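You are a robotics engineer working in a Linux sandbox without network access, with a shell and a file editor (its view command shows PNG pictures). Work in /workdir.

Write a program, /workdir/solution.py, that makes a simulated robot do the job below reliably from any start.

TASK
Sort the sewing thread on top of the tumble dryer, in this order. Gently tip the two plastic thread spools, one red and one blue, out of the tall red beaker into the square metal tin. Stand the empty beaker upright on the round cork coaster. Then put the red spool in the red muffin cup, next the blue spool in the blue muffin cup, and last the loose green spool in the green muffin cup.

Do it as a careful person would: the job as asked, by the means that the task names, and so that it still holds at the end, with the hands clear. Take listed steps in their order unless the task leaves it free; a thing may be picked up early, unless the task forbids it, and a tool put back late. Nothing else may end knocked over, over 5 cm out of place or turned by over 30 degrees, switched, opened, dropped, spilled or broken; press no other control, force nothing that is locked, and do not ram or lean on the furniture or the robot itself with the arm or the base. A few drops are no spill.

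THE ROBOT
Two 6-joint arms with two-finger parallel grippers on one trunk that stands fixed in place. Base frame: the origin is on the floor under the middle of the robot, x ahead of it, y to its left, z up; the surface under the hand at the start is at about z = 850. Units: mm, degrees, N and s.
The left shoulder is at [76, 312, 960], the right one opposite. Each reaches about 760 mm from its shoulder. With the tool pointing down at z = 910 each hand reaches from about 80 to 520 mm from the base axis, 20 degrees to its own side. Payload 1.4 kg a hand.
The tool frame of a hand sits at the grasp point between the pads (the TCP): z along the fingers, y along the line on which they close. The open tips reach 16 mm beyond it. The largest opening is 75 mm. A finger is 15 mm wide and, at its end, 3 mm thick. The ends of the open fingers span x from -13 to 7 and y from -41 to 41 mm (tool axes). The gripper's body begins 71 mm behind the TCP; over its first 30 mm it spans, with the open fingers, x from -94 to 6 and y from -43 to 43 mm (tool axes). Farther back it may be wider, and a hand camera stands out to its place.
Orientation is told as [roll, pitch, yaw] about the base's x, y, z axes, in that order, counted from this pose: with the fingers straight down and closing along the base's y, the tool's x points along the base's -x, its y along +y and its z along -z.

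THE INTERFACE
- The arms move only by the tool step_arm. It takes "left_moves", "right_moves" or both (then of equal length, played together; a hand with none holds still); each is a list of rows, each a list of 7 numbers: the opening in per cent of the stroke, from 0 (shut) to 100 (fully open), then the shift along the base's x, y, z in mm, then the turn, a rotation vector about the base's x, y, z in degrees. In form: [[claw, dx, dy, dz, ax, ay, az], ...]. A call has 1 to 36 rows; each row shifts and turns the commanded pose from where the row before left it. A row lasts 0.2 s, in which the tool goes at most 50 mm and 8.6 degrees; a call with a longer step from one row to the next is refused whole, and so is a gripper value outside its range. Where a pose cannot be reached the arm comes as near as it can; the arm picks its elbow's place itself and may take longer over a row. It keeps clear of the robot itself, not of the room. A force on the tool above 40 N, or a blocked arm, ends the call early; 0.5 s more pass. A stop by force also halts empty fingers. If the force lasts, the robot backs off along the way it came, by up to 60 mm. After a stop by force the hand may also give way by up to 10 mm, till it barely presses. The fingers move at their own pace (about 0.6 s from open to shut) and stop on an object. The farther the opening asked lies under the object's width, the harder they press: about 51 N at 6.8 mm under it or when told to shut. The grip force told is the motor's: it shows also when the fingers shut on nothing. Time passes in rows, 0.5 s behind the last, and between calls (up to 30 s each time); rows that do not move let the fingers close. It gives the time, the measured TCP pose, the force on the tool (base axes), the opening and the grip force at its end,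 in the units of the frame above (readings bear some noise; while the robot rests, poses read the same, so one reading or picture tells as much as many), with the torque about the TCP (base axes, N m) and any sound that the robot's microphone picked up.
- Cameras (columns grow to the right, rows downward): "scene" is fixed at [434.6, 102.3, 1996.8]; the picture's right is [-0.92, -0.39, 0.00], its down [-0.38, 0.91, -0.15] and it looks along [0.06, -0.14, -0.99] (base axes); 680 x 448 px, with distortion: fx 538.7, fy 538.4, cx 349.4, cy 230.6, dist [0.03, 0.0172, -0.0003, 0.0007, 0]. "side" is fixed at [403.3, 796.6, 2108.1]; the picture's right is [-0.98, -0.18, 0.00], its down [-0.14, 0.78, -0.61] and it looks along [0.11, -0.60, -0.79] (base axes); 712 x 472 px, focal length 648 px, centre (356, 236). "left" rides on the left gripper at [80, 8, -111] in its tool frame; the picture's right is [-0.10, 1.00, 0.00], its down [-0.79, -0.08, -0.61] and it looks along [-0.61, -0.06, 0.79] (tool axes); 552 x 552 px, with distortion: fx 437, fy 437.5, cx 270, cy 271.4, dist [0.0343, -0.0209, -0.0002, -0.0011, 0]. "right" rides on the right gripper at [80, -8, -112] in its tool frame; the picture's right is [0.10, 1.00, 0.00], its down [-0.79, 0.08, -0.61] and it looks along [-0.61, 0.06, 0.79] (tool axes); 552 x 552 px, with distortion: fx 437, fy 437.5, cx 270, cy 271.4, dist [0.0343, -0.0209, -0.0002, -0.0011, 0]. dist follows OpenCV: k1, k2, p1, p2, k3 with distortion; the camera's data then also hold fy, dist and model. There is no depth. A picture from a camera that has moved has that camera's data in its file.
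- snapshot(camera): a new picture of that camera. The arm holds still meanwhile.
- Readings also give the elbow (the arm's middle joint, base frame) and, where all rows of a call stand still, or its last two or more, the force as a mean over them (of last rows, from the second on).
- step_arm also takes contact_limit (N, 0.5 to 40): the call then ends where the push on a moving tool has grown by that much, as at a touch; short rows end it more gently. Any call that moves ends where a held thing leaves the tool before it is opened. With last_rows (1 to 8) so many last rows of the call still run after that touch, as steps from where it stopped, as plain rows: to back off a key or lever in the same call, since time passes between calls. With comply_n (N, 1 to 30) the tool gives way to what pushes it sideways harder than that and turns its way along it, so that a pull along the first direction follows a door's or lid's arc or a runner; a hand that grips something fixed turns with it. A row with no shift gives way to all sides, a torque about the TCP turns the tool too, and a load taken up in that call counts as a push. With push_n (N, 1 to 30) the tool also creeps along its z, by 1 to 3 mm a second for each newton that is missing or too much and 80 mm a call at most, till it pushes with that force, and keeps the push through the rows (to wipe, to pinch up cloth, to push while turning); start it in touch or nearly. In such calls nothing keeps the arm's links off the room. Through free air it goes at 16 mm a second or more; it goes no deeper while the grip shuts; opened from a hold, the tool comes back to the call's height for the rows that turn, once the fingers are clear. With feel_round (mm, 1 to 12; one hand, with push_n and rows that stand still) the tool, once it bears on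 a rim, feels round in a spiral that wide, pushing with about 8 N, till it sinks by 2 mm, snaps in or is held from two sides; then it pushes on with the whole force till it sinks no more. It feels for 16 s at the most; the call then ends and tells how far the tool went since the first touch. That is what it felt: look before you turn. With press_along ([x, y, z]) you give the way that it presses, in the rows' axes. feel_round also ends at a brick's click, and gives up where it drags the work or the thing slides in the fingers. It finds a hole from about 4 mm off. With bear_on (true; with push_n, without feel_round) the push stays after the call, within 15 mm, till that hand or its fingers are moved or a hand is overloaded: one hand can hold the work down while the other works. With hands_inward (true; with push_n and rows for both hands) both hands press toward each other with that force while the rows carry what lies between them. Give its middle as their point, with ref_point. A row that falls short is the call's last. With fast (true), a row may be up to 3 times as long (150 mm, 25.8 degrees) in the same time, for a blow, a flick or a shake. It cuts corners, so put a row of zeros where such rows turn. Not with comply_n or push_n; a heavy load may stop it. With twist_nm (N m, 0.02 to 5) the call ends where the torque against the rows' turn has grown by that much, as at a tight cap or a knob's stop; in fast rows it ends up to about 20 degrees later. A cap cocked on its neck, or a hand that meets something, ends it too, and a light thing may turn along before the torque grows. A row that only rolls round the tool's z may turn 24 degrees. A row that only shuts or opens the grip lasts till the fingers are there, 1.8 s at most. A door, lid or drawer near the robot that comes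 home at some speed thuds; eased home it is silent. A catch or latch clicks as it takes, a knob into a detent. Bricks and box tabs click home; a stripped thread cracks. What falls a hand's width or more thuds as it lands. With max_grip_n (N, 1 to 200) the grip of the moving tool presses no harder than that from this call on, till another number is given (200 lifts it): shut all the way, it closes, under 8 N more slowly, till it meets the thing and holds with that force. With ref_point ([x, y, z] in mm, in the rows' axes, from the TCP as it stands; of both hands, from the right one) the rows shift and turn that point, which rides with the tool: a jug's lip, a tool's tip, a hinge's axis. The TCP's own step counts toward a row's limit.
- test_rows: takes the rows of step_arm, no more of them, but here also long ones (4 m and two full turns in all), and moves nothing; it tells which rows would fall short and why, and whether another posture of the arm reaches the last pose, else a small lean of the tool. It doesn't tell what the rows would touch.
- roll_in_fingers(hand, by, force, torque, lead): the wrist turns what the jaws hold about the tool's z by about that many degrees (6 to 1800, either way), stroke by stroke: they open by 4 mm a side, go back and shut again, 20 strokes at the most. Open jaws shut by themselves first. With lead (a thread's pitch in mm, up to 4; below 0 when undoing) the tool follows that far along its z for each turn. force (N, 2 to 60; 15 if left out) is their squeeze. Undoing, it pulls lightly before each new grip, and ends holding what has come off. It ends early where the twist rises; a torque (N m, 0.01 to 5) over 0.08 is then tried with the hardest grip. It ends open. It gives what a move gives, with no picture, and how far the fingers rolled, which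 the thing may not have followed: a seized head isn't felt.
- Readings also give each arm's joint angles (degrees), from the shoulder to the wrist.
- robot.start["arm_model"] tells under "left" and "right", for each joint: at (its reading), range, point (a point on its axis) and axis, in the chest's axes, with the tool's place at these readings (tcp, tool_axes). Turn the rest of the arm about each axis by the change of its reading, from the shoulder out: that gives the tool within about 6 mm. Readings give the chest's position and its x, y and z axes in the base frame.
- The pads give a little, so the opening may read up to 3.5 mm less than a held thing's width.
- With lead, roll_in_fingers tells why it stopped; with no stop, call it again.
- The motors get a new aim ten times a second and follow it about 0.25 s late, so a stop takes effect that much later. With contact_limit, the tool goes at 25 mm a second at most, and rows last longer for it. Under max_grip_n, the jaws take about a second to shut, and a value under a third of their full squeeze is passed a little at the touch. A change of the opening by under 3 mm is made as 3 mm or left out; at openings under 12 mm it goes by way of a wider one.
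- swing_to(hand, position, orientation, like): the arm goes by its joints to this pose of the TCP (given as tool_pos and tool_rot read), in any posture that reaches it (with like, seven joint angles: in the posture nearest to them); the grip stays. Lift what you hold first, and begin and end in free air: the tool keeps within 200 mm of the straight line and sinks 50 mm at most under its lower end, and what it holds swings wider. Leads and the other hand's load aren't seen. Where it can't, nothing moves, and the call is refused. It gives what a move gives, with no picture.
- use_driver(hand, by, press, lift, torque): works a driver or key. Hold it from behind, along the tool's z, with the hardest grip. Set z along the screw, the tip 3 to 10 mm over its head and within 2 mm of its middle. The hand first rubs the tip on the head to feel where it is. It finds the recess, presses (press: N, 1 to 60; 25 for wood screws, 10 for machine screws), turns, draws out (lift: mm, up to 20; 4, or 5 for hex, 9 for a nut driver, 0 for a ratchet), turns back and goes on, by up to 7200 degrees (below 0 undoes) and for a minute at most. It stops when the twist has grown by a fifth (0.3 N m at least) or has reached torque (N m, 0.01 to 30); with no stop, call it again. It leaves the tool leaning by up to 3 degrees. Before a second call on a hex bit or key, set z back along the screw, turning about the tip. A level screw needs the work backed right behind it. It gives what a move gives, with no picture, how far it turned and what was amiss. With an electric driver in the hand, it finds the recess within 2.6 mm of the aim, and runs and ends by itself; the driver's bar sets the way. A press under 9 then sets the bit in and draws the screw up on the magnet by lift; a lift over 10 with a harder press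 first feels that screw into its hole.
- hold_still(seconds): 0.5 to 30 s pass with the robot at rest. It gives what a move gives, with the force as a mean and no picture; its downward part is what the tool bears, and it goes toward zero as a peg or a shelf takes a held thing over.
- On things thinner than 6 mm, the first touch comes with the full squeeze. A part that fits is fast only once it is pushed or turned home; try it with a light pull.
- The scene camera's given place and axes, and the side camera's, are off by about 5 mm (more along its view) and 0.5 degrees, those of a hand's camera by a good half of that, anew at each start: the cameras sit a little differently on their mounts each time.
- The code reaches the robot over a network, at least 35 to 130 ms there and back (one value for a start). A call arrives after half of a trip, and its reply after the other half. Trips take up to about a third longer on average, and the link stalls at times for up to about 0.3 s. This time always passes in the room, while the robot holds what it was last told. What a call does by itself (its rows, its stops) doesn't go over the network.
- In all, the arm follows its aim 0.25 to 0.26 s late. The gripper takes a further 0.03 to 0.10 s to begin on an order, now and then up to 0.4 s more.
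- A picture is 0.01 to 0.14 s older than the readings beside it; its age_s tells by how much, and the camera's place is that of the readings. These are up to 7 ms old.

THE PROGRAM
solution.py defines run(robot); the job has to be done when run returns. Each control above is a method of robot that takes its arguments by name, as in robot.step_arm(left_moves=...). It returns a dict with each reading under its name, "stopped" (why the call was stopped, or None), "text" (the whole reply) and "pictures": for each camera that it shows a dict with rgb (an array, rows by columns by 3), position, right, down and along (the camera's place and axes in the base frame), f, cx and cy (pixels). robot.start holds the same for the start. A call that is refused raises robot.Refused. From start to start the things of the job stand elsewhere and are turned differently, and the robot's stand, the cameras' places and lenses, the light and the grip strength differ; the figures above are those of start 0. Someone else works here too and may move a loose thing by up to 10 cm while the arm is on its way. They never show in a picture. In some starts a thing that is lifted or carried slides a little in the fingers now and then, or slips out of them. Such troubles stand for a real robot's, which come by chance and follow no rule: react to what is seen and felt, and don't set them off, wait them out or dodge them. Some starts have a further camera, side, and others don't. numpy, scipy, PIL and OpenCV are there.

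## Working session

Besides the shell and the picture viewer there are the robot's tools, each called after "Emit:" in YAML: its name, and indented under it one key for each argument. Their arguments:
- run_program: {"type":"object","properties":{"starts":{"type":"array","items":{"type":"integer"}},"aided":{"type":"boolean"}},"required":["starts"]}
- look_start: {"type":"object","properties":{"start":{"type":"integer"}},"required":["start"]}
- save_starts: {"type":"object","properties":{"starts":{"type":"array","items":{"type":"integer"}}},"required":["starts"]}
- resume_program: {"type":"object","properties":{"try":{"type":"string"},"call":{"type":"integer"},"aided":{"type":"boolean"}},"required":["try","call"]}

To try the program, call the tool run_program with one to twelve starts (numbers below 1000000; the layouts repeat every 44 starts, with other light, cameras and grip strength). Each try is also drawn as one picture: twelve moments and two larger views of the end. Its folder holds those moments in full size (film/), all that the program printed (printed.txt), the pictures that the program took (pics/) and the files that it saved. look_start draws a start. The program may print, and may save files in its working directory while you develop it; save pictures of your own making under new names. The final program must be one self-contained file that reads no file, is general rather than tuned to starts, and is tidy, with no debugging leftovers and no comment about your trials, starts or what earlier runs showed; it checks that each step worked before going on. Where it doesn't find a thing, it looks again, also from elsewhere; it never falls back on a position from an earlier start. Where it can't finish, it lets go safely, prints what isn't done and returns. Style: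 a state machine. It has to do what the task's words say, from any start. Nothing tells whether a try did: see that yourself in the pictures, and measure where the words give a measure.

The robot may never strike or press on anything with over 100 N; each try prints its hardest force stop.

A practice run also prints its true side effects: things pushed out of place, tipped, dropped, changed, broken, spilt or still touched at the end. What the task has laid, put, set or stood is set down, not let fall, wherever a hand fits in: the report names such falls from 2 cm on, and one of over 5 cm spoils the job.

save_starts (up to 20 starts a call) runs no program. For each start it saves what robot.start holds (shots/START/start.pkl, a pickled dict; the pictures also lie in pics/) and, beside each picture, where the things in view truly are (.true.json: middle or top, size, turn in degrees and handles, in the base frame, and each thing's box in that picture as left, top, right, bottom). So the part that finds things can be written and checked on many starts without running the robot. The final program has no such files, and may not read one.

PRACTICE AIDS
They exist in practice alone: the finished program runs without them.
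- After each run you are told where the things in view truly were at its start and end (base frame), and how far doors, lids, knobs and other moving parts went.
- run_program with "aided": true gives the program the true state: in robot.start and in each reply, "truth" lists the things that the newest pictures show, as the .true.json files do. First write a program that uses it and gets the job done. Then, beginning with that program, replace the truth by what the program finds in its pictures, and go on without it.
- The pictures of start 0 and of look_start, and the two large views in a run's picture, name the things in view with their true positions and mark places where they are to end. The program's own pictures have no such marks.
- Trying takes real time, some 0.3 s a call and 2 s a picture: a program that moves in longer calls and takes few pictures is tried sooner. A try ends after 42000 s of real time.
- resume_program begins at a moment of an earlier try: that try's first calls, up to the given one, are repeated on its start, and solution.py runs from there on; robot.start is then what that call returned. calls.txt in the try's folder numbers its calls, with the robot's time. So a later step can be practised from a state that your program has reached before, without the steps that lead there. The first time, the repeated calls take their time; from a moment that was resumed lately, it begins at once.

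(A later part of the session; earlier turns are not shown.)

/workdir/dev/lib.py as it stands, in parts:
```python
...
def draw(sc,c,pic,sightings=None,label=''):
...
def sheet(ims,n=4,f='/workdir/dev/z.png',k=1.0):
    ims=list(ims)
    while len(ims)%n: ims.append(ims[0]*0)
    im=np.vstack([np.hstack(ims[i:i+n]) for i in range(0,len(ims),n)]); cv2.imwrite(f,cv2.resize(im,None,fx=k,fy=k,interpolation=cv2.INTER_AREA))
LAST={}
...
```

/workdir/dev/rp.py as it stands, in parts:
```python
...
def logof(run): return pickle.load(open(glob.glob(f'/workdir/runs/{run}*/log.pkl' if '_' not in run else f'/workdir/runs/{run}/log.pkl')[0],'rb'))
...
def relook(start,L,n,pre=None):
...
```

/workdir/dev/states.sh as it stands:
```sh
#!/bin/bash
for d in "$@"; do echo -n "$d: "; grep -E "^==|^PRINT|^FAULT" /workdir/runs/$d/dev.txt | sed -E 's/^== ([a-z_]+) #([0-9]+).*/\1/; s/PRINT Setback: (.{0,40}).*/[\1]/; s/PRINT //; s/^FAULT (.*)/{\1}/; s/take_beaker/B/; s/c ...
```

Emit:
run_program:
  starts: [5001,5003,5004,5005]
  aided: true

```text
start 5001: the program ran to its end; ended at 394 s after 259 calls; force stops 0; side effects: none; picture: runs/020_start5001/film.png
truly, at the start (base frame, mm): plastic beaker middle [526.0, 175.0, 915.0], turned 161.0 degrees; square cake tin middle [500.0, -9.0, 875.0], turned -100.0 degrees; coaster middle [416.0, 225.0, 852.0], turned 180.0 degrees; thread spool middle [538.0, 171.0, 875.0], turned 155.0 degrees; silicone muffin cup middle [380.0, -190.0, 866.0], turned 0.0 degrees; thread spool middle [513.0, 180.0, 878.0], turned 156.0 degrees; silicone muffin cup middle [470.0, -190.0, 866.0], turned 0.0 degrees; thread spool middle [383.0, -274.0, 870.0], turned 64.0 degrees; silicone muffin cup middle [561.0, -256.0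, 866.0], turned -152.0 degrees; tumble dryer start button middle [344.0, -275.0, 760.0], slid to -0.0 (shut 0.0, open 2.0); tumble dryer water tank middle [418.0, 168.0, 768.0], slid to 0.0 (shut 0.0, open 200.0); tumble dryer power button middle [344.0, -170.0, 760.0], slid to -0.0 (shut 0.0, open 2.0); washing machine soap drawer middle [447.0, -454.0, 770.0], slid to 0.0 (shut 0.0, open 200.0); tumble dryer program dial middle [336.0, -15.0, 776.0], turned to -0.0 degrees (shut 0.0, open 315.0); linen napkin middle [521.0, 521.0, 914.0], its own corners [[363.0, 344.0, 916.0], [686.0, 365.0, 915.0], [672.0, 687.0, 917.0], [349.0, 667.0, 915.0]], 100% lying open; gym towel middle [590.0, -510.0, 856.0], its own corners [[802.0, -587.0, 853.0], [802.0, -580.0, 859.0], [381.0, -580.0, 859.0], [381.0, -584.0, 853.0]], 52% lying open
truly, at the end (base frame, mm): plastic beaker middle [419.0, 226.0, 920.0], turned -178.0 degrees; square cake tin middle [503.0, -9.0, 875.0], turned -100.0 degrees; coaster middle [416.0, 225.0, 852.0], turned 180.0 degrees; thread spool middle [380.0, -190.0, 873.0], turned 99.0 degrees; silicone muffin cup middle [380.0, -190.0, 866.0], turned 0.0 degrees; thread spool middle [514.0, -153.0, 864.0], turned -73.0 degrees; silicone muffin cup middle [470.0, -190.0, 866.0], turned 0.0 degrees; thread spool middle [565.0, -252.0, 875.0], turned 48.0 degrees; silicone muffin cup middle [561.0, -256.0, 866.0], turned -153.0 degrees; tumble dryer water tank middle [418.0, 168.0, 768.0], slid to 0.0 (shut 0.0, open 200.0); linen napkin middle [521.0, 521.0, 914.0], its own corners [[363.0, 344.0, 916.0], [686.0, 365.0, 915.0], [672.0, 687.0, 917.0], [349.0, 667.0, 915.0]], 100% lying open; washing machine soap drawer middle [447.0, -454.0, 770.0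], slid to 0.0 (shut 0.0, open 200.0); tumble dryer program dial middle [336.0, -15.0, 776.0], turned to -0.0 degrees (shut 0.0, open 315.0); gym towel middle [590.0, -510.0, 856.0], its own corners [[802.0, -587.0, 853.0], [802.0, -580.0, 859.0], [381.0, -580.0, 859.0], [381.0, -584.0, 853.0]], 52% lying open; washing machine program dial middle [356.0, -635.0, 776.0], turned to -0.0 degrees (shut 0.0, open 315.0)
truly, parts that move: tumble dryer start button slides from 0 (shut) to 2 (open) mm: -0 at the start, -0 to -0 on the way, -0 at the end; tumble dryer water tank slides from 0 (shut) to 200 (open) mm: 0 at the start, 0 to 0 on the way, 0 at the end; tumble dryer power button slides from 0 (shut) to 2 (open) mm: -0 at the start, -0 to -0 on the way, -0 at the end; washing machine soap drawer slides from 0 (shut) to 200 (open) mm: 0 at the start, 0 to 0 on the way, 0 at the end; tumble dryer program dial turns from 0 (shut) to 315 (open) degrees: -0 at the start, -0 to -0 on the way, -0 at the end; washing machine program dial turns from 0 (shut) to 315 (open) degrees: -0 at the start, -0 to -0 on the way, -0 at the end; laundry cabinet right drawer slides from 0 (shut) to 370 (open) mm: 0 at the start, 0 to 0 on the way, 0 at the end
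Setback: the beaker is not in the middle of the coaster
Setback: the held thing left the tool
Setback: the fingers missed the green spool
Setback: the held thing left the tool
Setback: the held thing left the tool
Done.
calls 259 robot time 393.2 real 1787 cpu 35

start 5003: the program ran to its end; ended at 700 s after 411 calls; force stops 0; side effects: none; picture: runs/020_start5003/film.png
truly, at the start (base frame, mm): plastic beaker middle [599.0, 215.0, 915.0], turned 93.0 degrees; square cake tin middle [599.0, 33.0, 875.0], turned 171.0 degrees; coaster middle [470.0, 206.0, 852.0], turned 0.0 degrees; thread spool middle [600.0, 202.0, 875.0], turned 87.0 degrees; silicone muffin cup middle [460.0, -154.0, 866.0], turned 0.0 degrees; thread spool middle [598.0, 229.0, 878.0], turned 88.0 degrees; silicone muffin cup middle [550.0, -154.0, 866.0], turned 0.0 degrees; thread spool middle [463.0, -249.0, 870.0], turned -89.0 degrees; silicone muffin cup middle [688.0, -208.0, 866.0], turned 2.0 degrees; tumble dryer start button middle [394.0, -275.0, 760.0], slid to -0.0 (shut 0.0, open 2.0); tumble dryer power button middle [394.0, -170.0, 760.0], slid to -0.0 (shut 0.0, open 2.0); washing machine soap drawer middle [497.0, -454.0, 770.0], slid to 0.0 (shut 0.0, open 200.0); tumble dryer water tank middle [468.0, 168.0, 768.0], slid to 0.0 (shut 0.0, open 200.0); tumble dryer program dial middle [386.0, -15.0, 776.0], turned to -0.0 degrees (shut 0.0, open 315.0); gym towel middle [640.0, -510.0, 856.0], its own corners [[852.0, -587.0, 853.0], [852.0, -580.0, 859.0], [431.0, -580.0, 859.0], [431.0, -584.0, 853.0]], 52% lying open; linen napkin middle [571.0, 521.0, 914.0], its own corners [[413.0, 344.0, 916.0], [736.0, 365.0, 915.0], [722.0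, 687.0, 917.0], [399.0, 667.0, 915.0]], 100% lying open
truly, at the end (base frame, mm): plastic beaker middle [474.0, 207.0, 920.0], turned 33.0 degrees; square cake tin middle [595.0, 35.0, 875.0], turned 170.0 degrees; coaster middle [470.0, 206.0, 852.0], turned 0.0 degrees; thread spool middle [461.0, -156.0, 873.0], turned -49.0 degrees; silicone muffin cup middle [461.0, -156.0, 866.0], turned -5.0 degrees; thread spool middle [548.0, -153.0, 875.0], turned 170.0 degrees; silicone muffin cup middle [550.0, -154.0, 866.0], turned 0.0 degrees; thread spool middle [689.0, -207.0, 872.0], turned 99.0 degrees; silicone muffin cup middle [689.0, -206.0, 866.0], turned 3.0 degrees; tumble dryer power button middle [394.0, -170.0, 760.0], slid to -0.0 (shut 0.0, open 2.0); tumble dryer water tank middle [468.0, 168.0, 768.0], slid to 0.0 (shut 0.0, open 200.0); linen napkin middle [571.0, 521.0, 914.0], its own corners [[413.0, 344.0, 916.0], [736.0, 365.0, 915.0], [722.0, 687.0, 917.0], [399.0, 667.0, 915.0]], 100% lying open; washing machine soap drawer middle [497.0, -454.0, 770.0], slid to 0.0 (shut 0.0, open 200.0); tumble dryer program dial middle [386.0, -15.0, 776.0], turned to -0.0 degrees (shut 0.0, open 315.0)
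truly, parts that move: tumble dryer start button slides from 0 (shut) to 2 (open) mm: -0 at the start, -0 to -0 on the way, -0 at the end; tumble dryer power button slides from 0 (shut) to 2 (open) mm: -0 at the start, -0 to -0 on the way, -0 at the end; washing machine soap drawer slides from 0 (shut) to 200 (open) mm: 0 at the start, 0 to 0 on the way, 0 at the end; tumble dryer water tank slides from 0 (shut) to 200 (open) mm: 0 at the start, 0 to 0 on the way, 0 at the end; tumble dryer program dial turns from 0 (shut) to 315 (open) degrees: -0 at the start, -0 to -0 on the way, -0 at the end; washing machine program dial turns from 0 (shut) to 315 (open) degrees: -0 at the start, -0 to -0 on the way, -0 at the end; laundry cabinet right drawer slides from 0 (shut) to 370 (open) mm: 0 at the start, 0 to 0 on the way, 0 at the end; tumble dryer door turns from 0 (shut) to 130 (open) degrees: 0 at the start, 0 to 0 on the way, 0 at the end
Setback: the held thing left the tool
Setback: the held thing left the tool
Setback: the red spool has missed its cup
Setback: the held thing left the tool
Setback: the blue spool has missed its cup
Setback: the fingers missed the green spool
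Setback: the green spool has missed its cup
Done.
calls 411 robot time 698.7 real 3069 cpu 78

start 5004: the program ran to its end; ended at 402 s after 254 calls; force stops 0; side effects: none; picture: runs/020_start5004/film.png
truly, at the start (base frame, mm): plastic beaker middle [681.0, 265.0, 915.0], turned 66.0 degrees; square cake tin middle [573.0, 30.0, 875.0], turned 0.0 degrees; coaster middle [452.0, 291.0, 852.0], turned -75.0 degrees; thread spool middle [676.0, 253.0, 875.0], turned 60.0 degrees; silicone muffin cup middle [472.0, -133.0, 866.0], turned 142.0 degrees; thread spool middle [687.0, 278.0, 878.0], turned 61.0 degrees; silicone muffin cup middle [577.0, -121.0, 866.0], turned -94.0 degrees; thread spool middle [466.0, -234.0, 870.0], turned -75.0 degrees; silicone muffin cup middle [680.0, -212.0, 866.0], turned -27.0 degrees; tumble dryer start button middle [394.0, -225.0, 760.0], slid to -0.0 (shut 0.0, open 2.0); washing machine soap drawer middle [497.0, -404.0, 770.0], slid to 0.0 (shut 0.0, open 200.0); tumble dryer water tank middle [468.0, 218.0, 768.0], slid to 0.0 (shut 0.0, open 200.0); gym towel middle [640.0, -460.0, 856.0], its own corners [[852.0, -537.0, 853.0], [852.0, -530.0, 859.0], [431.0, -530.0, 859.0], [431.0, -534.0, 853.0]], 52% lying open; tumble dryer program dial middle [386.0, 35.0, 776.0], turned to -0.0 degrees (shut 0.0, open 315.0); washing machine program dial middle [406.0, -585.0, 776.0], turned to -0.0 degrees (shut 0.0, open 315.0); linen napkin middle [571.0, 571.0, 914.0], its own corners [[413.0, 394.0, 916.0], [736.0, 415.0, 915.0], [722.0, 737.0, 917.0], [399.0, 717.0, 915.0]], 100% lying open
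truly, at the end (base frame, mm): plastic beaker middle [453.0, 292.0, 920.0], turned 113.0 degrees; square cake tin middle [573.0, 30.0, 875.0], turned 0.0 degrees; coaster middle [452.0, 291.0, 852.0], turned -75.0 degrees; thread spool middle [472.0, -135.0, 872.0], turned 93.0 degrees; silicone muffin cup middle [472.0, -135.0, 866.0], turned 142.0 degrees; thread spool middle [577.0, -121.0, 872.0], turned 124.0 degrees; silicone muffin cup middle [577.0, -121.0, 866.0], turned -94.0 degrees; thread spool middle [736.0, -111.0, 864.0], turned -79.0 degrees; silicone muffin cup middle [680.0, -212.0, 866.0], turned -27.0 degrees; tumble dryer water tank middle [468.0, 218.0, 768.0], slid to 0.0 (shut 0.0, open 200.0); tumble dryer power button middle [394.0, -120.0, 760.0], slid to -0.0 (shut 0.0, open 2.0); washing machine soap drawer middle [497.0, -404.0, 770.0], slid to 0.0 (shut 0.0, open 200.0); tumble dryer program dial middle [386.0, 35.0, 776.0], turned to -0.0 degrees (shut 0.0, open 315.0); washing machine program dial middle [406.0, -585.0, 776.0], turned to -0.0 degrees (shut 0.0, open 315.0); linen napkin middle [571.0, 571.0, 914.0], its own corners [[413.0, 394.0, 916.0], [736.0, 415.0, 915.0], [722.0, 737.0, 917.0], [399.0, 717.0, 915.0]], 100% lying open; gym towel middle [640.0, -460.0, 856.0], its own corners [[852.0, -537.0, 853.0], [852.0, -530.0, 859.0], [431.0, -530.0, 859.0], [431.0, -534.0, 853.0]], 52% lying open
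truly, parts that move: tumble dryer start button slides from 0 (shut) to 2 (open) mm: -0 at the start, -0 to -0 on the way, -0 at the end; washing machine soap drawer slides from 0 (shut) to 200 (open) mm: 0 at the start, 0 to 0 on the way, 0 at the end; tumble dryer water tank slides from 0 (shut) to 200 (open) mm: 0 at the start, 0 to 0 on the way, 0 at the end; tumble dryer program dial turns from 0 (shut) to 315 (open) degrees: -0 at the start, -0 to -0 on the way, -0 at the end; washing machine program dial turns from 0 (shut) to 315 (open) degrees: -0 at the start, -0 to -0 on the way, -0 at the end; tumble dryer power button slides from 0 (shut) to 2 (open) mm: -0 at the start, -0 to -0 on the way, -0 at the end; laundry cabinet right drawer slides from 0 (shut) to 370 (open) mm: 0 at the start, 0 to 0 on the way, 0 at the end; iron heat dial turns from 0 (shut) to 270 (open) degrees: 0 at the start, 0 to 0 on the way, 0 at the end
Setback: the held thing left the tool
Setback: the held thing left the tool
Setback: the held thing left the tool
Setback: the held thing left the tool
Setback: there is no way to reach into the blue cup
Setback: the fingers missed the green spool
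Setback: the held thing left the tool
Not done: the green spool can't be seen in its cup.
calls 254 robot time 401.2 real 1774 cpu 35

start 5005: the program ran to its end; ended at 420 s after 284 calls; force stops 0; side effects: none; picture: runs/020_start5005/film.png
truly, at the start (base frame, mm): plastic beaker middle [645.0, 182.0, 915.0], turned -111.0 degrees; square cake tin middle [601.0, -42.0, 875.0], turned -90.0 degrees; coaster middle [495.0, 240.0, 852.0], turned -89.0 degrees; thread spool middle [649.0, 194.0, 875.0], turned -103.0 degrees; silicone muffin cup middle [460.0, -223.0, 866.0], turned 0.0 degrees; thread spool middle [639.0, 169.0, 877.0], turned -104.0 degrees; silicone muffin cup middle [550.0, -223.0, 866.0], turned 0.0 degrees; thread spool middle [442.0, -294.0, 870.0], turned 128.0 degrees; silicone muffin cup middle [669.0, -287.0, 866.0], turned -134.0 degrees; tumble dryer start button middle [394.0, -275.0, 760.0], slid to -0.0 (shut 0.0, open 2.0); tumble dryer power button middle [394.0, -170.0, 760.0], slid to -0.0 (shut 0.0, open 2.0); washing machine soap drawer middle [497.0, -454.0, 770.0], slid to 0.0 (shut 0.0, open 200.0); tumble dryer water tank middle [468.0, 168.0, 768.0], slid to 0.0 (shut 0.0, open 200.0); tumble dryer program dial middle [386.0, -15.0, 776.0], turned to -0.0 degrees (shut 0.0, open 315.0); gym towel middle [640.0, -510.0, 856.0], its own corners [[852.0, -587.0, 853.0], [852.0, -580.0, 859.0], [431.0, -580.0, 859.0], [431.0, -584.0, 853.0]], 52% lying open; linen napkin middle [571.0, 521.0, 914.0], its own corners [[413.0, 344.0, 916.0], [736.0, 365.0, 915.0], [722.0, 687.0, 917.0], [399.0, 667.0, 915.0]], 100% lying open
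truly, at the end (base frame, mm): plastic beaker middle [501.0, 240.0, 920.0], turned -123.0 degrees; square cake tin middle [601.0, -42.0, 875.0], turned -90.0 degrees; coaster middle [495.0, 240.0, 852.0], turned -89.0 degrees; thread spool middle [460.0, -223.0, 873.0], turned 177.0 degrees; silicone muffin cup middle [460.0, -223.0, 866.0], turned 0.0 degrees; thread spool middle [548.0, -222.0, 875.0], turned -166.0 degrees; silicone muffin cup middle [550.0, -223.0, 866.0], turned 0.0 degrees; thread spool middle [663.0, -287.0, 875.0], turned 91.0 degrees; silicone muffin cup middle [669.0, -287.0, 866.0], turned -134.0 degrees; tumble dryer power button middle [394.0, -170.0, 760.0], slid to -0.0 (shut 0.0, open 2.0); tumble dryer water tank middle [468.0, 168.0, 768.0], slid to 0.0 (shut 0.0, open 200.0); washing machine soap drawer middle [497.0, -454.0, 770.0], slid to 0.0 (shut 0.0, open 200.0); linen napkin middle [571.0, 521.0, 914.0], its own corners [[413.0, 344.0, 916.0], [736.0, 365.0, 915.0], [722.0, 687.0, 917.0], [399.0, 667.0, 915.0]], 100% lying open; tumble dryer program dial middle [386.0, -15.0, 776.0], turned to -0.0 degrees (shut 0.0, open 315.0); washing machine program dial middle [406.0, -635.0, 776.0], turned to -0.0 degrees (shut 0.0, open 315.0)
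truly, parts that move: tumble dryer start button slides from 0 (shut) to 2 (open) mm: -0 at the start, -0 to -0 on the way, -0 at the end; tumble dryer power button slides from 0 (shut) to 2 (open) mm: -0 at the start, -0 to -0 on the way, -0 at the end; washing machine soap drawer slides from 0 (shut) to 200 (open) mm: 0 at the start, 0 to 0 on the way, 0 at the end; tumble dryer water tank slides from 0 (shut) to 200 (open) mm: 0 at the start, 0 to 0 on the way, 0 at the end; tumble dryer program dial turns from 0 (shut) to 315 (open) degrees: -0 at the start, -0 to -0 on the way, -0 at the end; washing machine program dial turns from 0 (shut) to 315 (open) degrees: -0 at the start, -0 to -0 on the way, -0 at the end; laundry cabinet right drawer slides from 0 (shut) to 370 (open) mm: 0 at the start, 0 to 0 on the way, 0 at the end
Setback: the held thing left the tool
Setback: the held thing left the tool
Setback: the red spool has missed its cup
Setback: the blue spool has missed its cup
Setback: the fingers missed the green spool
Setback: the held thing left the tool
Done.
calls 284 robot time 419.6 real 1860 cpu 33
```

```bash
cd /workdir && dev/states.sh $(cd runs; ls -d 020_*) | sed -E 's/\[the held thing left the tool\]//g; s/ \[[-0-9. ]+\]//g' | cut -c1-400; echo; grep -n "FAULT" runs/020_start5001/dev.txt; awk '/FAULT (late blue cup|slip blue)/{f=1} f{print; if(++n>26)exit}' runs/020_start5001/dev.txt | cut -c1-150; echo ----; awk '/FAULT slip green/{f=1} f{print; if(++n>30)exit}' runs/020_start5004/dev.txt | cut -c1-150
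```

```text
020_start5001: BPkS{late coaster}[the beaker is not in the middle of the c]!BStpctFt{slip blue spool}!tp{late blue cup}ct{late green spool}[the fingers missed the green spool]!t{slip green spool}!tp{slip green spool}!c.Done.
020_start5003: B{slip beaker}!PkPkPk{early coaster}StFtFtFtFDtp{late red cup}{slip red spool}!c[the red spool has missed its cup]!tpctFtp{late blue cup}{slip blue spool}!c[the blue spool has missed its cup]!tpct{late green spool}[the fingers missed the green spool]!tp{late green cup}c[the green spool has missed its cup]!tpcR.Done.
020_start5004: B{slip beaker}!{early tin}Pk{early coaster}St{slip red spool}!tp{slip red spool}!ctFt{slip blue spool}!tp{early blue cup}[there is no way to reach into the blue c]!pct{late green spool}[the fingers missed the green spool]!tp{late green cup}{slip green spool}!c.Not done: the green spool can't be seen in its cup.
020_start5005: B{slip beaker}!Pk{early coaster}StFt{slip red spool}!tp{late red cup}c[the red spool has missed its cup]!tpctp{late blue cup}c[the blue spool has missed its cup]!tpct{late green spool}[the fingers missed the green spool]!tp{early green cup}{slip green spool}!c.Done.

38:FAULT late coaster [-19. -38.]
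113:FAULT slip blue spool [558.9  27.9 912. ]
131:FAULT late blue cup [44. 38.]
144:FAULT late green spool [  0. -70.]
160:FAULT slip green spool [ 381.3 -274.5  921.4]
178:FAULT slip green spool [ 556.5 -255.4  921.4]
FAULT slip blue spool [558.9  27.9 912. ]
      true spool [554  26 868] yaw -69.0 tilt 90
PRINT Setback: the held thing left the tool
== recover #143 t=236.6
  #151 scene: bea rcF bc gc coa tin bs+new[554  23  16] gs  
  #152 side: bea rcF bc gc tin bs gs  
  #153 left: bea bc gc coa tin bs  
  #154 right: rcF bc gc tin gs  
== take_spool #154 t=248.5
  #156 right: tin bs jump [ 0.1 -2.4  0.1] 
  #158 right: tin bs  
  #162 in(4) [553.   24.  873.2] head 18 pitch 56 lean 0 gap 46 room 8.0 merit 8.6 miss [-0.3  1.2  1.6]
  #163 close gap 23.2 force 16.8
      true spool [539  23 912] yaw -74.0 tilt 90
  #165 right: tin  
== put_spool #165 t=269.3
      true spool [ 468 -187  918] yaw -46.0 tilt 95
  #167 right: rcF bc gc tin jump [-0.1  2.5  1.6] 
FAULT late blue cup [44. 38.]
      true spool [ 512 -153  913] yaw -47.0 tilt 95
      true spool [ 513 -154  892] yaw -46.0 tilt 95
      true spool [ 514 -153  878] yaw -46.0 tilt 95
  #171 in(3) [ 511.4 -153.7  887.1] head 18 pitch 54 lean 0 gap None room 6.1 merit 3.9 miss [ 0.6 -0.5 -0.6]
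      true spool [ 514 -153  864] yaw -73.0 tilt 90
== check_spool #174 t=284.2
  #176 right: tin bc+59[ 470 -190    0]F  
  #177 scene: bea rcF bcF coa tin  
----
FAULT slip green spool [ 668.3 -125.3  923.9]
      true spool [ 736 -111  864] yaw -79.0 tilt 90
PRINT Setback: the held thing left the tool
== recover #233 t=377.6
  #241 scene: bea rcF bcF tin gc+89[ 682 -213    0]  
  #242 side: bea rcF bcF gc tin  
  #243 left: bea rcF coa tin  
  #244 right: rcF bcF gc tin  
== check_spool #244 t=389.2
  #246 right: bcF gc gs+new[ 739 -111   10]  
  #247 scene: bea rcF bcF gc tin gs  
  #248 side: bea rcF bcF gc tin gs  
  #250 right: bcF gc tin  
== finish #250 t=397.3
  #252 scene: bea rcF bcF gc tin  
  #253 side: bea rcF bcF gc coa tin  
  #254 left: bea rcF tin  
PRINT Not done: the green spool can't be seen in its cup.
calls 254 robot time 401.2 real 1774 cpu 35
```

```bash
cd /workdir && sed -n 12,60p dev/rp.py
```

```text
def relook(start,L,n,pre=None):
    l=next(l for l in L if l[0]=='look' and l[1]==n); rep=next(c for c in L if c[0]=='call' and c[1]==n)[4]
    sc,arms=restore(start,l[3]); pic=Picture(rep['pictures'][l[2]])
    if pre: pre(sc)
    a=arms.get(l[2])
    if a and a.held:
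        h=a.hold; ok=sc.review_hold(l[2],pic,a); print('   hold',ok,step_between(h,a.hold))
    seen=sc.update(l[2],pic,arms)
    print(n,l[2],[(t.name,sc.belief[t.name].round().tolist()) if t.kind=='spool' else t.name for t in seen],'odd',[t.name for t in LAST['s'] if t not in seen],'missing',[t.name for t in sc.things if t.missing])
    return sc,arms,pic,l[2]
if __name__=='__main__':
    start,L=logof(sys.argv[1]); ims=[]
    for n in map(int,sys.argv[2:]):
        sc,arms,pic,c=relook(start,L,n); ims.append(draw(sc,c,pic,LAST['s'],str(n)))
    sheet(ims,min(3,len(ims)),k=.85 if len(ims)>2 else 1)
```

```bash
cd /workdir/dev && python3 - <<'EOF'
from rp import *
ims=[]
for run,ns in (('020_start5001',[176]),('020_start5004',[246,250])):
    start,L=logof(run)
    for n in ns:
        sc,arms,pic,c=relook(start,L,n); ims.append(draw(sc,c,pic,LAST['s'],str(n)))
sheet(ims,3,k=.75)
EOF
awk '/#176 right/{f=1} f{print; if(++n>5)exit}' ../runs/020_start5001/dev.txt | cut -c1-120; grep -c "bs" <(awk '/#176 right/{f=1} f' ../runs/020_start5001/dev.txt)
```

```text
176 right ['tin', 'blue cup'] odd ['green cup'] missing []
246 right ['blue cup', 'green cup', ('green spool', [739.0, -111.0, 10.0])] odd [] missing []
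250 right ['blue cup', 'green cup', 'tin'] odd [] missing []
  #176 right: tin bc+59[ 470 -190    0]F  
  #177 scene: bea rcF bcF coa tin  
  #178 side: bea rcF bcF gc tin  
== take_spool #178 t=286.1
  #180 right: rcF bcF gc tin gs  
  #182 right: rcF bcF gc gs  
0
```

View /workdir/dev/z.png

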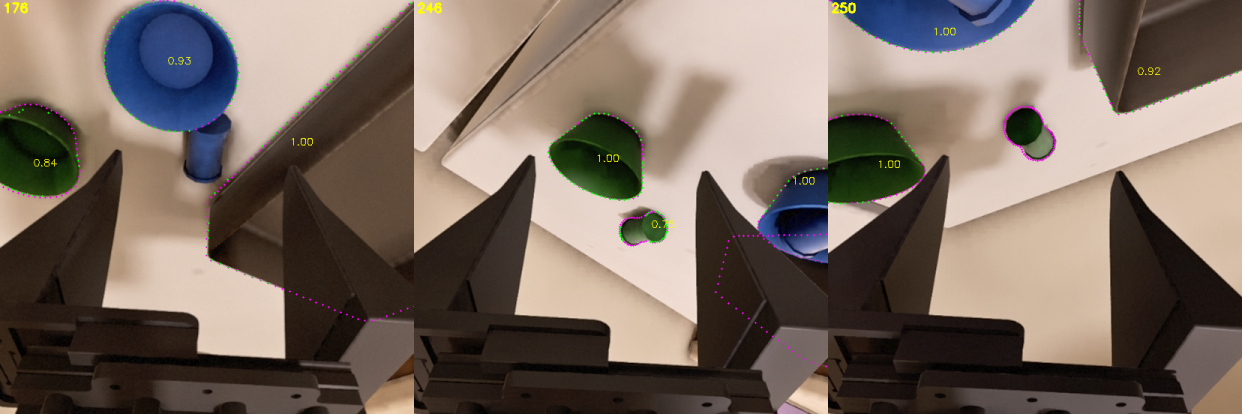

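```bash
cd /workdir; ls; wc -l src/*; cat src/p7*.py
```

```text
__pycache__
dev
pics
runs
shots
solution.py
src
start0
   172 src/p1_geometry.py
   146 src/p2_models.py
   195 src/p3_vision.py
   383 src/p4_scene.py
   147 src/p5_arm.py
   413 src/p6_planner.py
   506 src/p7_job.py
  1962 total


# ----------------------------------------------------------------------------------------------
# The job
# ----------------------------------------------------------------------------------------------

GRIP_N = {"beaker": 25.0, "spool": 15.0, "tin": 40.0}
HELD_WIDTHS = {"beaker": [(56.0, 74.0)], "spool": [(18.0, 29.5), (34.0, 42.0)]}
POUR_TILTS = (124.0, 124.0, 140.0, 140.0, 148.0)
TIN_TOO_FAR, TIN_NEAR = 655.0, 585.0
SEARCH_SPOTS = np.array(grid([470.0, 690.0], [-260.0, 0.0, 240.0])).T
MOST_SETBACKS, MOST_RAKES = 14, 9


class Job:
    """The state machine. Each state is a method that does one step and returns the next state."""

    def __init__(self, robot):
        self.robot = robot
        self.scene = Scene(robot.start)
        self.planner = Planner(self.scene)
        self.arms = {hand: Arm(robot, self.scene, hand) for hand in SIDE}
        self.left, self.right = self.arms["left"], self.arms["right"]
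        self.fixed_cameras = [name for name in robot.start["pictures"] if name not in SIDE]
        self.tipped_spools = [self.scene.spools["red"], self.scene.spools["blue"]]
        self.tipped, self.poured, self.stood, self.sorted = False, False, False, set()
        self.pour_side, self.spilt = 0, []
        self.tin_offset = np.zeros(3)
        self.taken_by = {}
        self.count = Counter()

    def run(self):
        state = self.survey
        while state:
            try:
                state = state()
            except Exception as trouble:
                print("Setback:", trouble)
                self.count["setbacks"] += 1
                if state != self.give_up:
                    state = self.recover if self.count["setbacks"] <= MOST_SETBACKS else self.give_up
                elif self.count["setbacks"] > MOST_SETBACKS + 4:
                    state = self.report

    # What is left to do ------------------------------------------------------------------------

    @property
    def colour(self):
        """The colour of the next spool to sort, or None."""
        return next((colour for colour in COLOURS if colour not in self.sorted), None)

    def beaker_is_home(self):
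        """Whether the beaker stands on the coaster; it has to be well centred before the job goes on."""
        scene = self.scene
        limit = 20.0 if self.stood else min(9.0 + 2.0 * self.count["stands"], COASTER_RADIUS - BEAKER_FOOT)
        return (scene.beaker.located and scene.coaster.located and not scene.beaker.missing
                and norm(scene.spot(scene.beaker) - scene.spot(scene.coaster)) < limit)

    # Looking -----------------------------------------------------------------------------------

    def look(self, camera):
        """Takes a picture and returns the things that it shows."""
        picture = Picture(self.robot.snapshot(camera=camera)["pictures"][camera])
        arm = self.arms.get(camera)
        if arm and arm.held and not self.scene.review_hold(camera, picture, arm):
            thing = arm.held
            self.drop_from_mind(arm)
            raise Setback(f"the {thing.name} is not in the hand")
        return self.scene.update(camera, picture, self.arms)

    def inspect(self, arm, target, distance, avoid=()):
        """Looks at a point with a hand's camera; returns the things seen."""
        for move in islice(self.planner.viewpoints(arm, target, distance, avoid), 10):
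            if self.travel(arm, move.joints, None if arm.held else STROKE):
                return self.look(arm.hand)
        return []

    def examine(self, arm, thing, distance):
        """Looks at a thing from near by, and from elsewhere if that doesn't show it."""
        places = []
        for _ in range(3):
            self.find(thing)
            if thing in self.inspect(arm, origin(self.scene.pose(thing)), distance, places):
                return
            places.append(origin(arm.pose @ self.scene.eye(arm.hand)))
        self.find(thing)

    def seek(self, thing, spots):
        """Looks for a thing with all cameras, then over each spot; returns whether it was seen."""
        for arm in self.arms.values():
            self.park(arm)
        if any(thing in self.look(name) for name in [*self.fixed_cameras, *SIDE]):
            return True
        for spot in spots:
            for arm in sorted(self.arms.values(), key=lambda arm: norm(spot - arm_foot(arm.hand)[:2])):
                if not arm.held and norm(spot - arm_foot(arm.hand)[:2]) < 780:
                    if thing in self.inspect(arm, np.r_[spot, TOP], 340.0):
                        return True
                    self.park(arm)
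        return False

    def find(self, thing):
        """Makes sure that a thing's place is known."""
        if thing.located and not thing.missing:
            return
        last = self.scene.spot(thing) if thing.located else thing.hint
        spots = SEARCH_SPOTS if last is None else [last, *sorted(SEARCH_SPOTS, key=lambda spot: norm(spot - last))]
        if not self.seek(thing, spots):
            self.count["setbacks"] += 3
            raise Setback(f"the {thing.name} is nowhere to be seen")

    def confirm(self, arm, thing):
        """Checks from where the hand is that a thing is still in its place, or finds it anew."""
        if not any(thing in self.look(name) for name in [arm.hand, *self.fixed_cameras]):
            self.find(thing)

    # Moving ------------------------------------------------------------------------------------

    def travel(self, arm, joints, gap=None):
        """Goes by a clear route, if there is one, and sets an empty hand's opening on the way."""
        other = self.right if arm is self.left else self.left
        if origin(tool_pose(arm.hand, joints))[0] > HOME[0] + 30:
            self.park(other)
        route = self.planner.route(arm, joints, max(arm.gap, gap or 0.0))
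        if route is None:
            return False
        if gap is not None:
            arm.claw = 100.0 * gap / STROKE
        arm.follow(route, STEADY if arm.held else BRISK)
        return True

    def park(self, arm):
        """Takes a hand up and back to its own side, from where its camera overlooks the top."""
        side = SIDE[arm.hand]
        home = solve_joints(arm.hand, shift(HOME * [1, side, 1]) @ aim(-25.0 * side, 45.0 if arm.held else 58.0))[0]
        if not arm.is_at(home) and not self.travel(arm, home, None if arm.held else STROKE):
            arm.follow([np.clip(arm.joints + 20 * RAISE, JOINT_LOW, JOINT_HIGH), home], STEADY)

    def back_off(self, arm, length, skip=()):
        """Leaves a tight place upwards, or back along the fingers where that is clearer."""
        ways = [way[0] for way in steep_entries(arm.pose, length, 0.0)]
        arm.follow([self.planner.way_out(arm, ways, skip)], GENTLE)

    def line_up(self, arm, thing, plan):
        """Goes before the best move that plan() yields and looks from there, till the plan holds; None if none."""
        drift = np.inf
        for looks in range(6):
            for move in islice(plan(), 10):
                lookout = self.planner.lookout(arm, move, thing)
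                if looks and (arm.is_at(lookout) or arm.is_behind(move.way[0])):
                    if move.gap is not None and abs(move.gap - arm.gap) > 3:
                        arm.open(move.gap)
                    return move
                if self.travel(arm, lookout, move.gap):
                    break
            else:
                return None
            if looks >= 2 and drift < 8:
                return move
            arm.settle(lookout, 7.0)
            before = self.scene.spot(thing)
            self.confirm(arm, thing)
            drift = norm(self.scene.spot(thing) - before)
        raise Setback(f"the place of the {thing.name} doesn't settle")

    def go_in(self, arm, move):
        """Follows a move's way in, truing the arm up before the last stretch; returns the height missed."""
        for joints, within in zip([*move.way, move.joints], [5.0, 2.8, 2.3][-len(move.way) - 1:]):
            arm.follow([joints], GENTLE)
            arm.settle(joints, within)
        return arm.pose[2, 3] - move.pose[2, 3]

    def take(self, arm, thing, move):
        """Goes in, grips and lifts a thing, checking by the fingers' gap and by sight that it is held."""
        if self.go_in(arm, move) > (12.0 if thing is self.scene.beaker else 7.0):
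            raise Setback(f"something is in the way of the grip on the {thing.name}")
        arm.close(GRIP_N[thing.kind])
        hold = inverse(arm.pose) @ self.scene.pose(thing)
        if not self.has_width(arm, thing):
            raise Setback(f"the fingers missed the {thing.name}")
        arm.held, arm.hold = thing, seated(hold) if thing.kind == "spool" else shift(0.0, -hold[1, 3], 0.0) @ hold
        thing.located, self.taken_by[thing] = False, move
        self.back_off(arm, 30.0 if thing is self.scene.beaker else 50.0)
        self.check_hold(arm)
        self.look(arm.hand)

    def has_width(self, arm, thing):
        return any(low < arm.gap < high for low, high in HELD_WIDTHS[thing.kind])

    def check_hold(self, arm):
        if not self.has_width(arm, arm.held):
            raise Setback(f"the {arm.held.name} has slipped out of the fingers")

    def drop_from_mind(self, arm):
        """Notes that a thing has left the hand; a spool that did so by its cup may be in it."""
        scene, thing = self.scene, arm.held
        scene.lose(thing, origin(arm.pose))
        if thing.kind == "spool":
            thing.let_go = norm(thing.hint - scene.spot(scene.cups[thing.colour])) < 80
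        arm.held = None

    def slide_tin(self, offset):
        """Pinches the tin's wall and slides it along the top; returns whether a hand could do so."""
        scene, tin = self.scene, self.scene.tin
        best = {arm: next(self.planner.tin_drags(arm, offset), None) for arm in self.arms.values() if not arm.held}
        arm = max((arm for arm in best if best[arm]), key=lambda arm: best[arm].merit, default=None)
        move = arm and self.line_up(arm, tin, lambda: self.planner.tin_drags(arm, offset))
        if not move:
            return False
        if self.go_in(arm, move) > 8.0:
            raise Setback("something is in the way of the grip on the tin")
        start, riders = scene.spot(tin), [thing for thing in scene.things if scene.in_tin(thing)]
        arm.close(GRIP_N["tin"])
        gripped = origin(arm.pose)
        try:
            arm.follow(move.sequel, GENTLE)
            arm.settle(move.sequel[-1], 3.0)
        finally:
            self.tin_offset += (origin(arm.pose) - gripped) * [1, 1, 0]
            for thing in riders:
                scene.slide(thing, origin(arm.pose) - gripped, 7.0)
        expected = scene.spot(tin)
        arm.open(move.gap)
        self.back_off(arm, 50.0)
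        self.park(arm)
        for name in [*self.fixed_cameras, *SIDE]:
            self.look(name)
        self.tin_offset[:2] += scene.spot(tin) - expected
        if norm(scene.spot(tin) - start) < 0.3 * norm(offset):
            raise Setback("the tin did not come along")
        return True

    # States ------------------------------------------------------------------------------------

    def survey(self):
        for name in self.fixed_cameras:
            self.scene.update(name, Picture(self.robot.start["pictures"][name]), self.arms)
        for hand, arm in self.arms.items():
            self.scene.follow_hand(hand, Picture(self.robot.start["pictures"][hand]), arm)
            pose = read_pose(self.robot.start, hand)
            rises = np.linspace(0.0, max(TOP + 150.0 - pose[2, 3], 0.0), 6)[1:]
            arm.follow(solve_joints(hand, shift(rises[:, None] * UP) @ pose)[0], STEADY)
            self.park(arm)
        for name in [*self.fixed_cameras, *SIDE]:
            self.look(name)
        return self.take_stock

    def take_stock(self):
        """Makes sure that all places are known, and picks the first step that is still to be done."""
        scene = self.scene
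        held = [arm.held for arm in self.arms.values()]
        for thing in scene.things:
            if thing.kind != "spool" and thing not in held:
                self.find(thing)
        if self.tipped:
            return self.check_pour
        if self.left.held:
            return self.stand_beaker if self.poured else self.pour
        if not self.poured:
            far = norm(scene.spot(scene.tin) - arm_foot("right")[:2]) > TIN_TOO_FAR
            return self.draw_tin if far and self.count["draws"] < 2 else self.take_beaker
        if self.right.held:
            return self.put_spool
        if not self.beaker_is_home():
            self.stood = False
            return self.take_beaker
        self.stood = True
        if self.colour:
            return self.check_spool if scene.spools[self.colour].let_go else self.take_spool
        return self.return_tin if norm(self.tin_offset) > 20 and self.count["returns"] < 3 else self.finish

    def draw_tin(self):
        """Brings a far tin within reach; it is put back at the end."""
        self.count["draws"] += 1
        scene = self.scene
        offset = self.planner.tin_shift(min(TIN_NEAR, norm(scene.spot(scene.tin) - arm_foot("right")[:2]) - 50))
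        if norm(offset) > 15:
            self.slide_tin(offset)
        return self.take_stock

    def take_beaker(self):
        """Grips the beaker from the side, after a close look at the coaster, which it will hide."""
        arm, beaker = self.left, self.scene.beaker
        if not self.scene.coaster.seen_near:
            self.inspect(arm, origin(self.scene.pose(self.scene.coaster)), 250.0)
        self.examine(arm, beaker, 330.0)
        move = self.line_up(arm, beaker, lambda: self.planner.beaker_grips(arm))
        if not move:
            raise Setback("there is no way to grip the beaker")
        self.take(arm, beaker, move)
        return self.take_stock

    def pour(self):
        """Tips the beaker over the tin. Spools that jam come free when it is tipped to the other side, or farther."""
        arm, scene, attempt = self.left, self.scene, self.count["pours"]
        if attempt >= len(POUR_TILTS):
            print("The spools don't come out of the beaker.")
            return self.give_up
        sides = [-self.pour_side] if attempt else [-1, 1]
        choices = [(POUR_TILTS[attempt], sides), (POUR_TILTS[attempt] + 8, [-1, 1]), (POUR_TILTS[0], [-1, 1])]
        for _ in range(3):
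            place, hold = scene.belief["tin"], arm.hold
            plans = ((tilts, path) for steepest, sides in choices for tilts in [np.arange(40.0, steepest + 1, 4.0)]
                     for path in islice(self.planner.pours(arm, tilts, sides), 10))
            tilts, path = next(((tilts, path) for tilts, path in plans if self.travel(arm, path[0])), (None, None))
            if path is None:
                raise Setback("there is no way to tip the beaker over the tin")
            self.confirm(arm, scene.tin)
            if norm(scene.belief["tin"] - place) < 5 and arm.hold is hold:
                break
        else:
            raise Setback("the place of the tin doesn't settle")
        self.count["pours"] += 1
        self.tipped, self.pour_side = True, int(np.sign(scene.tool(arm.hand, path[0])[2, 1]))
        for spool in self.tipped_spools:
            scene.lose(spool, scene.spot(scene.tin))
        arm.follow(path[tilts <= 96], (12.0, 4.0))
        arm.settle(path[tilts <= 96][-1], 3.0)
        arm.follow(path[tilts > 96], TIPPING)
        arm.wait(1.0)
        self.back_off(arm, 50.0)
        self.check_hold(arm)
        return self.take_stock

    def check_pour(self):
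        """Looks whether both spools have come out."""
        self.poured = all(spool.located or self.seek(spool, [self.scene.spot(self.scene.tin)]) for spool in self.tipped_spools)
        self.tipped = False
        self.spilt = [spool for spool in self.tipped_spools if spool.located and not self.scene.in_tin(spool)]
        return self.take_stock

    def stand_beaker(self):
        """Stands the beaker on the coaster, after a last look at that from beside it."""
        arm, scene = self.left, self.scene

        def stands():
            return self.planner.beaker_stands(arm, np.r_[scene.spot(scene.coaster), TOP + COASTER_HEIGHT])

        for stand in islice(stands(), 1):
            if any(self.travel(arm, move.joints) for move in islice(self.planner.beside(arm, stand.pose), 6)):
                self.confirm(arm, scene.coaster)
        move = self.line_up(arm, scene.coaster, stands)
        if not move:
            raise Setback("there is no way to stand the beaker on the coaster")
        self.count["stands"] += 1
        self.set_beaker_down(move)
        self.look(arm.hand)
        self.park(arm)
        self.confirm(arm, scene.beaker)
        if not self.beaker_is_home():
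            raise Setback("the beaker is not in the middle of the coaster")
        return self.take_stock

    def set_beaker_down(self, move):
        arm, beaker = self.left, self.scene.beaker
        self.go_in(arm, move)
        arm.follow([self.scene.joints(arm.hand, shift(-2.0 * UP) @ move.pose)[0]], GENTLE)
        self.check_hold(arm)
        self.scene.put(beaker, [*origin(arm.pose @ arm.hold)[:2], 0.0], shift((TOP + COASTER_HEIGHT) * UP), 4.0)
        arm.held = None
        arm.open(STROKE)
        back = [-LEAVE * unit(arm.pose[:3, 2] * [1, 1, steep]) for steep in (0.5, 1.0)]
        arm.follow([self.planner.way_out(arm, back, [beaker])], GENTLE)

    def take_spool(self):
        """Picks the next spool up, unless it first has to be freed from a wall or from the other."""
        arm, spool, cup = self.right, self.scene.spools[self.colour], self.scene.cups[self.colour]
        self.examine(arm, spool, 210.0)
        best = next(self.planner.spool_grips(arm, spool, cup), None)
        wanted = 1.0 - 2.0 * self.count[spool, "rakes"] if self.scene.in_tin(spool) else -np.inf
        if not best or best.merit < wanted:
            return self.free_spool
        move = self.line_up(arm, spool, lambda: self.planner.spool_grips(arm, spool, cup))
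        if not move:
            return self.free_spool
        self.take(arm, spool, move)
        return self.put_spool

    def free_spool(self):
        """Rakes a spool, or the one in its way, into the open; else draws the tin nearer."""
        scene, wanted = self.scene, self.scene.spools[self.colour]
        self.count[wanted, "rakes"] += 1
        if self.count[wanted, "rakes"] > MOST_RAKES:
            raise Setback(f"the {wanted.name} can't be freed")
        near = [spool for spool in scene.spools.values() if spool.located and norm(scene.spot(spool) - scene.spot(wanted)) < 70]
        options = []
        for gain, spool, way in self.planner.rake_ways(wanted, near)[:3]:
            for arm, bonus in ((self.right, 2.5), (self.left, 0.0)):
                move = next(self.planner.rakes(arm, spool, way), None)
                if move:
                    options.append((0.7 * gain + min(move.merit, 8.0) + bonus, arm, spool, way))
        if not options or self.count[wanted, "rakes"] % 4 == 0:
            return self.draw_tin if scene.in_tin(wanted) else self.take_spool
        _, arm, spool, way = max(options, key=lambda option: option[0])
        place = scene.spot(spool)
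        move = self.line_up(arm, spool, lambda: self.planner.rakes(arm, spool, way) if norm(scene.spot(spool) - place) < 12 else [])
        if move:
            self.go_in(arm, move._replace(room=0.0))
            arm.follow(move.sequel[:1], RAKING)
            arm.follow(move.sequel[1:], GENTLE)
            scene.slide(spool, 0.6 * RAKE_STROKE * way, 15.0)
            scene.belief.loosen("tin", [3.0, 3.0, 2.0])
        return self.take_spool

    def put_spool(self):
        """Lowers the held spool into its cup and lets go."""
        arm, scene, spool = self.right, self.scene, self.right.held
        cup, width = scene.cups[spool.colour], 2 * (SPOOL_FLANGE if arm.gap < 32 else SPOOL_HALF)
        move = self.line_up(arm, cup, lambda: self.planner.cup_drops(arm, cup, arm.hold, width))
        if not move:
            raise Setback(f"there is no way to reach into the {cup.name}")
        self.go_in(arm, move)
        self.check_hold(arm)
        self.drop_from_mind(arm)
        arm.open(width + RELEASE)
        arm.follow(move.way[::-1], GENTLE)
        arm.open(width + 4 * RELEASE)
        if arm.gap < width + 2 * RELEASE:
            self.shed_cup(arm, move, width)
        return self.take_stock

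    def check_spool(self):
        """Looks whether the spool that was let go shows in its cup, and lies nowhere else."""
        arm, scene, spool, cup = self.right, self.scene, self.scene.spools[self.colour], self.scene.cups[self.colour]
        cup.filled = False
        self.examine(arm, cup, 230.0)
        for name in self.fixed_cameras:
            self.look(name)
        if not (cup.filled or spool.located):
            self.seek(spool, [scene.spot(cup)])
        first = origin(arm.pose @ scene.eye(arm.hand))
        stray = spool.located and spool in self.inspect(arm, origin(scene.pose(spool)), 210.0, [first])
        spool.let_go = False
        if stray:
            raise Setback(f"the {spool.name} has missed its cup")
        self.sorted.add(spool.colour)
        spool.sought = spool.located = False
        return self.take_stock

    def shed_cup(self, arm, move, width):
        """Sets a cup back that the opening fingers have caught from inside."""
        arm.follow([*move.way, move.joints], GENTLE)
        arm.open(width + 1.0)
        arm.follow(move.way[::-1], GENTLE)

    def return_tin(self):
        self.count["returns"] += 1
        if not any(self.slide_tin(-share * self.tin_offset) for share in (1.0, 0.85, 0.6)):
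            raise Setback("there is no way to put the tin back")
        return self.take_stock

    def finish(self):
        """Takes the hands clear, and looks whether all that was done still holds."""
        for arm in self.arms.values():
            self.park(arm)
        for name in [*self.fixed_cameras, "left"]:
            self.look(name)
        return self.report if self.beaker_is_home() else self.take_stock

    def recover(self):
        """Lets go of anything that isn't properly held, withdraws, and looks round."""
        for arm in self.arms.values():
            arm.wait(0.5)
            if arm.held and not self.has_width(arm, arm.held):
                self.drop_from_mind(arm)
            if arm.pose[2, 3] < TOP + 130:
                if not arm.held:
                    arm.open(min(max(arm.gap + 8, 34.0), STROKE))
                self.back_off(arm, 60.0)
            self.park(arm)
            arm.anchor()
        for thing in self.scene.things:
            if thing.located:
                self.scene.belief.loosen(thing.name, [3.0, 3.0, 0.0])
        for name in [*self.fixed_cameras, *SIDE]:
            self.look(name)
        return self.take_stock

    def give_up(self):
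        """Sets down what is held where it was taken from, and takes the hands clear."""
        for arm in self.arms.values():
            if arm.held and self.has_width(arm, arm.held):
                move = self.taken_by[arm.held]
                self.travel(arm, self.scene.joints(arm.hand, shift(30 * UP) @ move.pose)[0])
                arm.follow([move.joints], GENTLE)
                arm.held = None
                arm.open(move.gap)
                arm.follow(move.way[::-1], GENTLE)
            arm.held = None
            self.park(arm)
        if norm(self.tin_offset) > 20:
            self.slide_tin(-self.tin_offset)
        return self.report

    def report(self):
        left = [] if self.poured else ["the spools are not tipped into the tin"]
        left += [f"the {spool.name} landed beside the tin" for spool in self.spilt]
        left += [] if self.beaker_is_home() else ["the beaker is not on the coaster"]
        left += [f"the {colour} spool is not in its cup" for colour in COLOURS if colour not in self.sorted]
        left += [f"the {colour} spool can't be seen in its cup" for colour in self.sorted if not self.scene.cups[colour].filled]
        left += [] if norm(self.tin_offset) < 40 else ["the tin is not back in its place"]
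        print("Not done: " + "; ".join(left) + "." if left else "Done.")


def run(robot):
    Job(robot).run()
```

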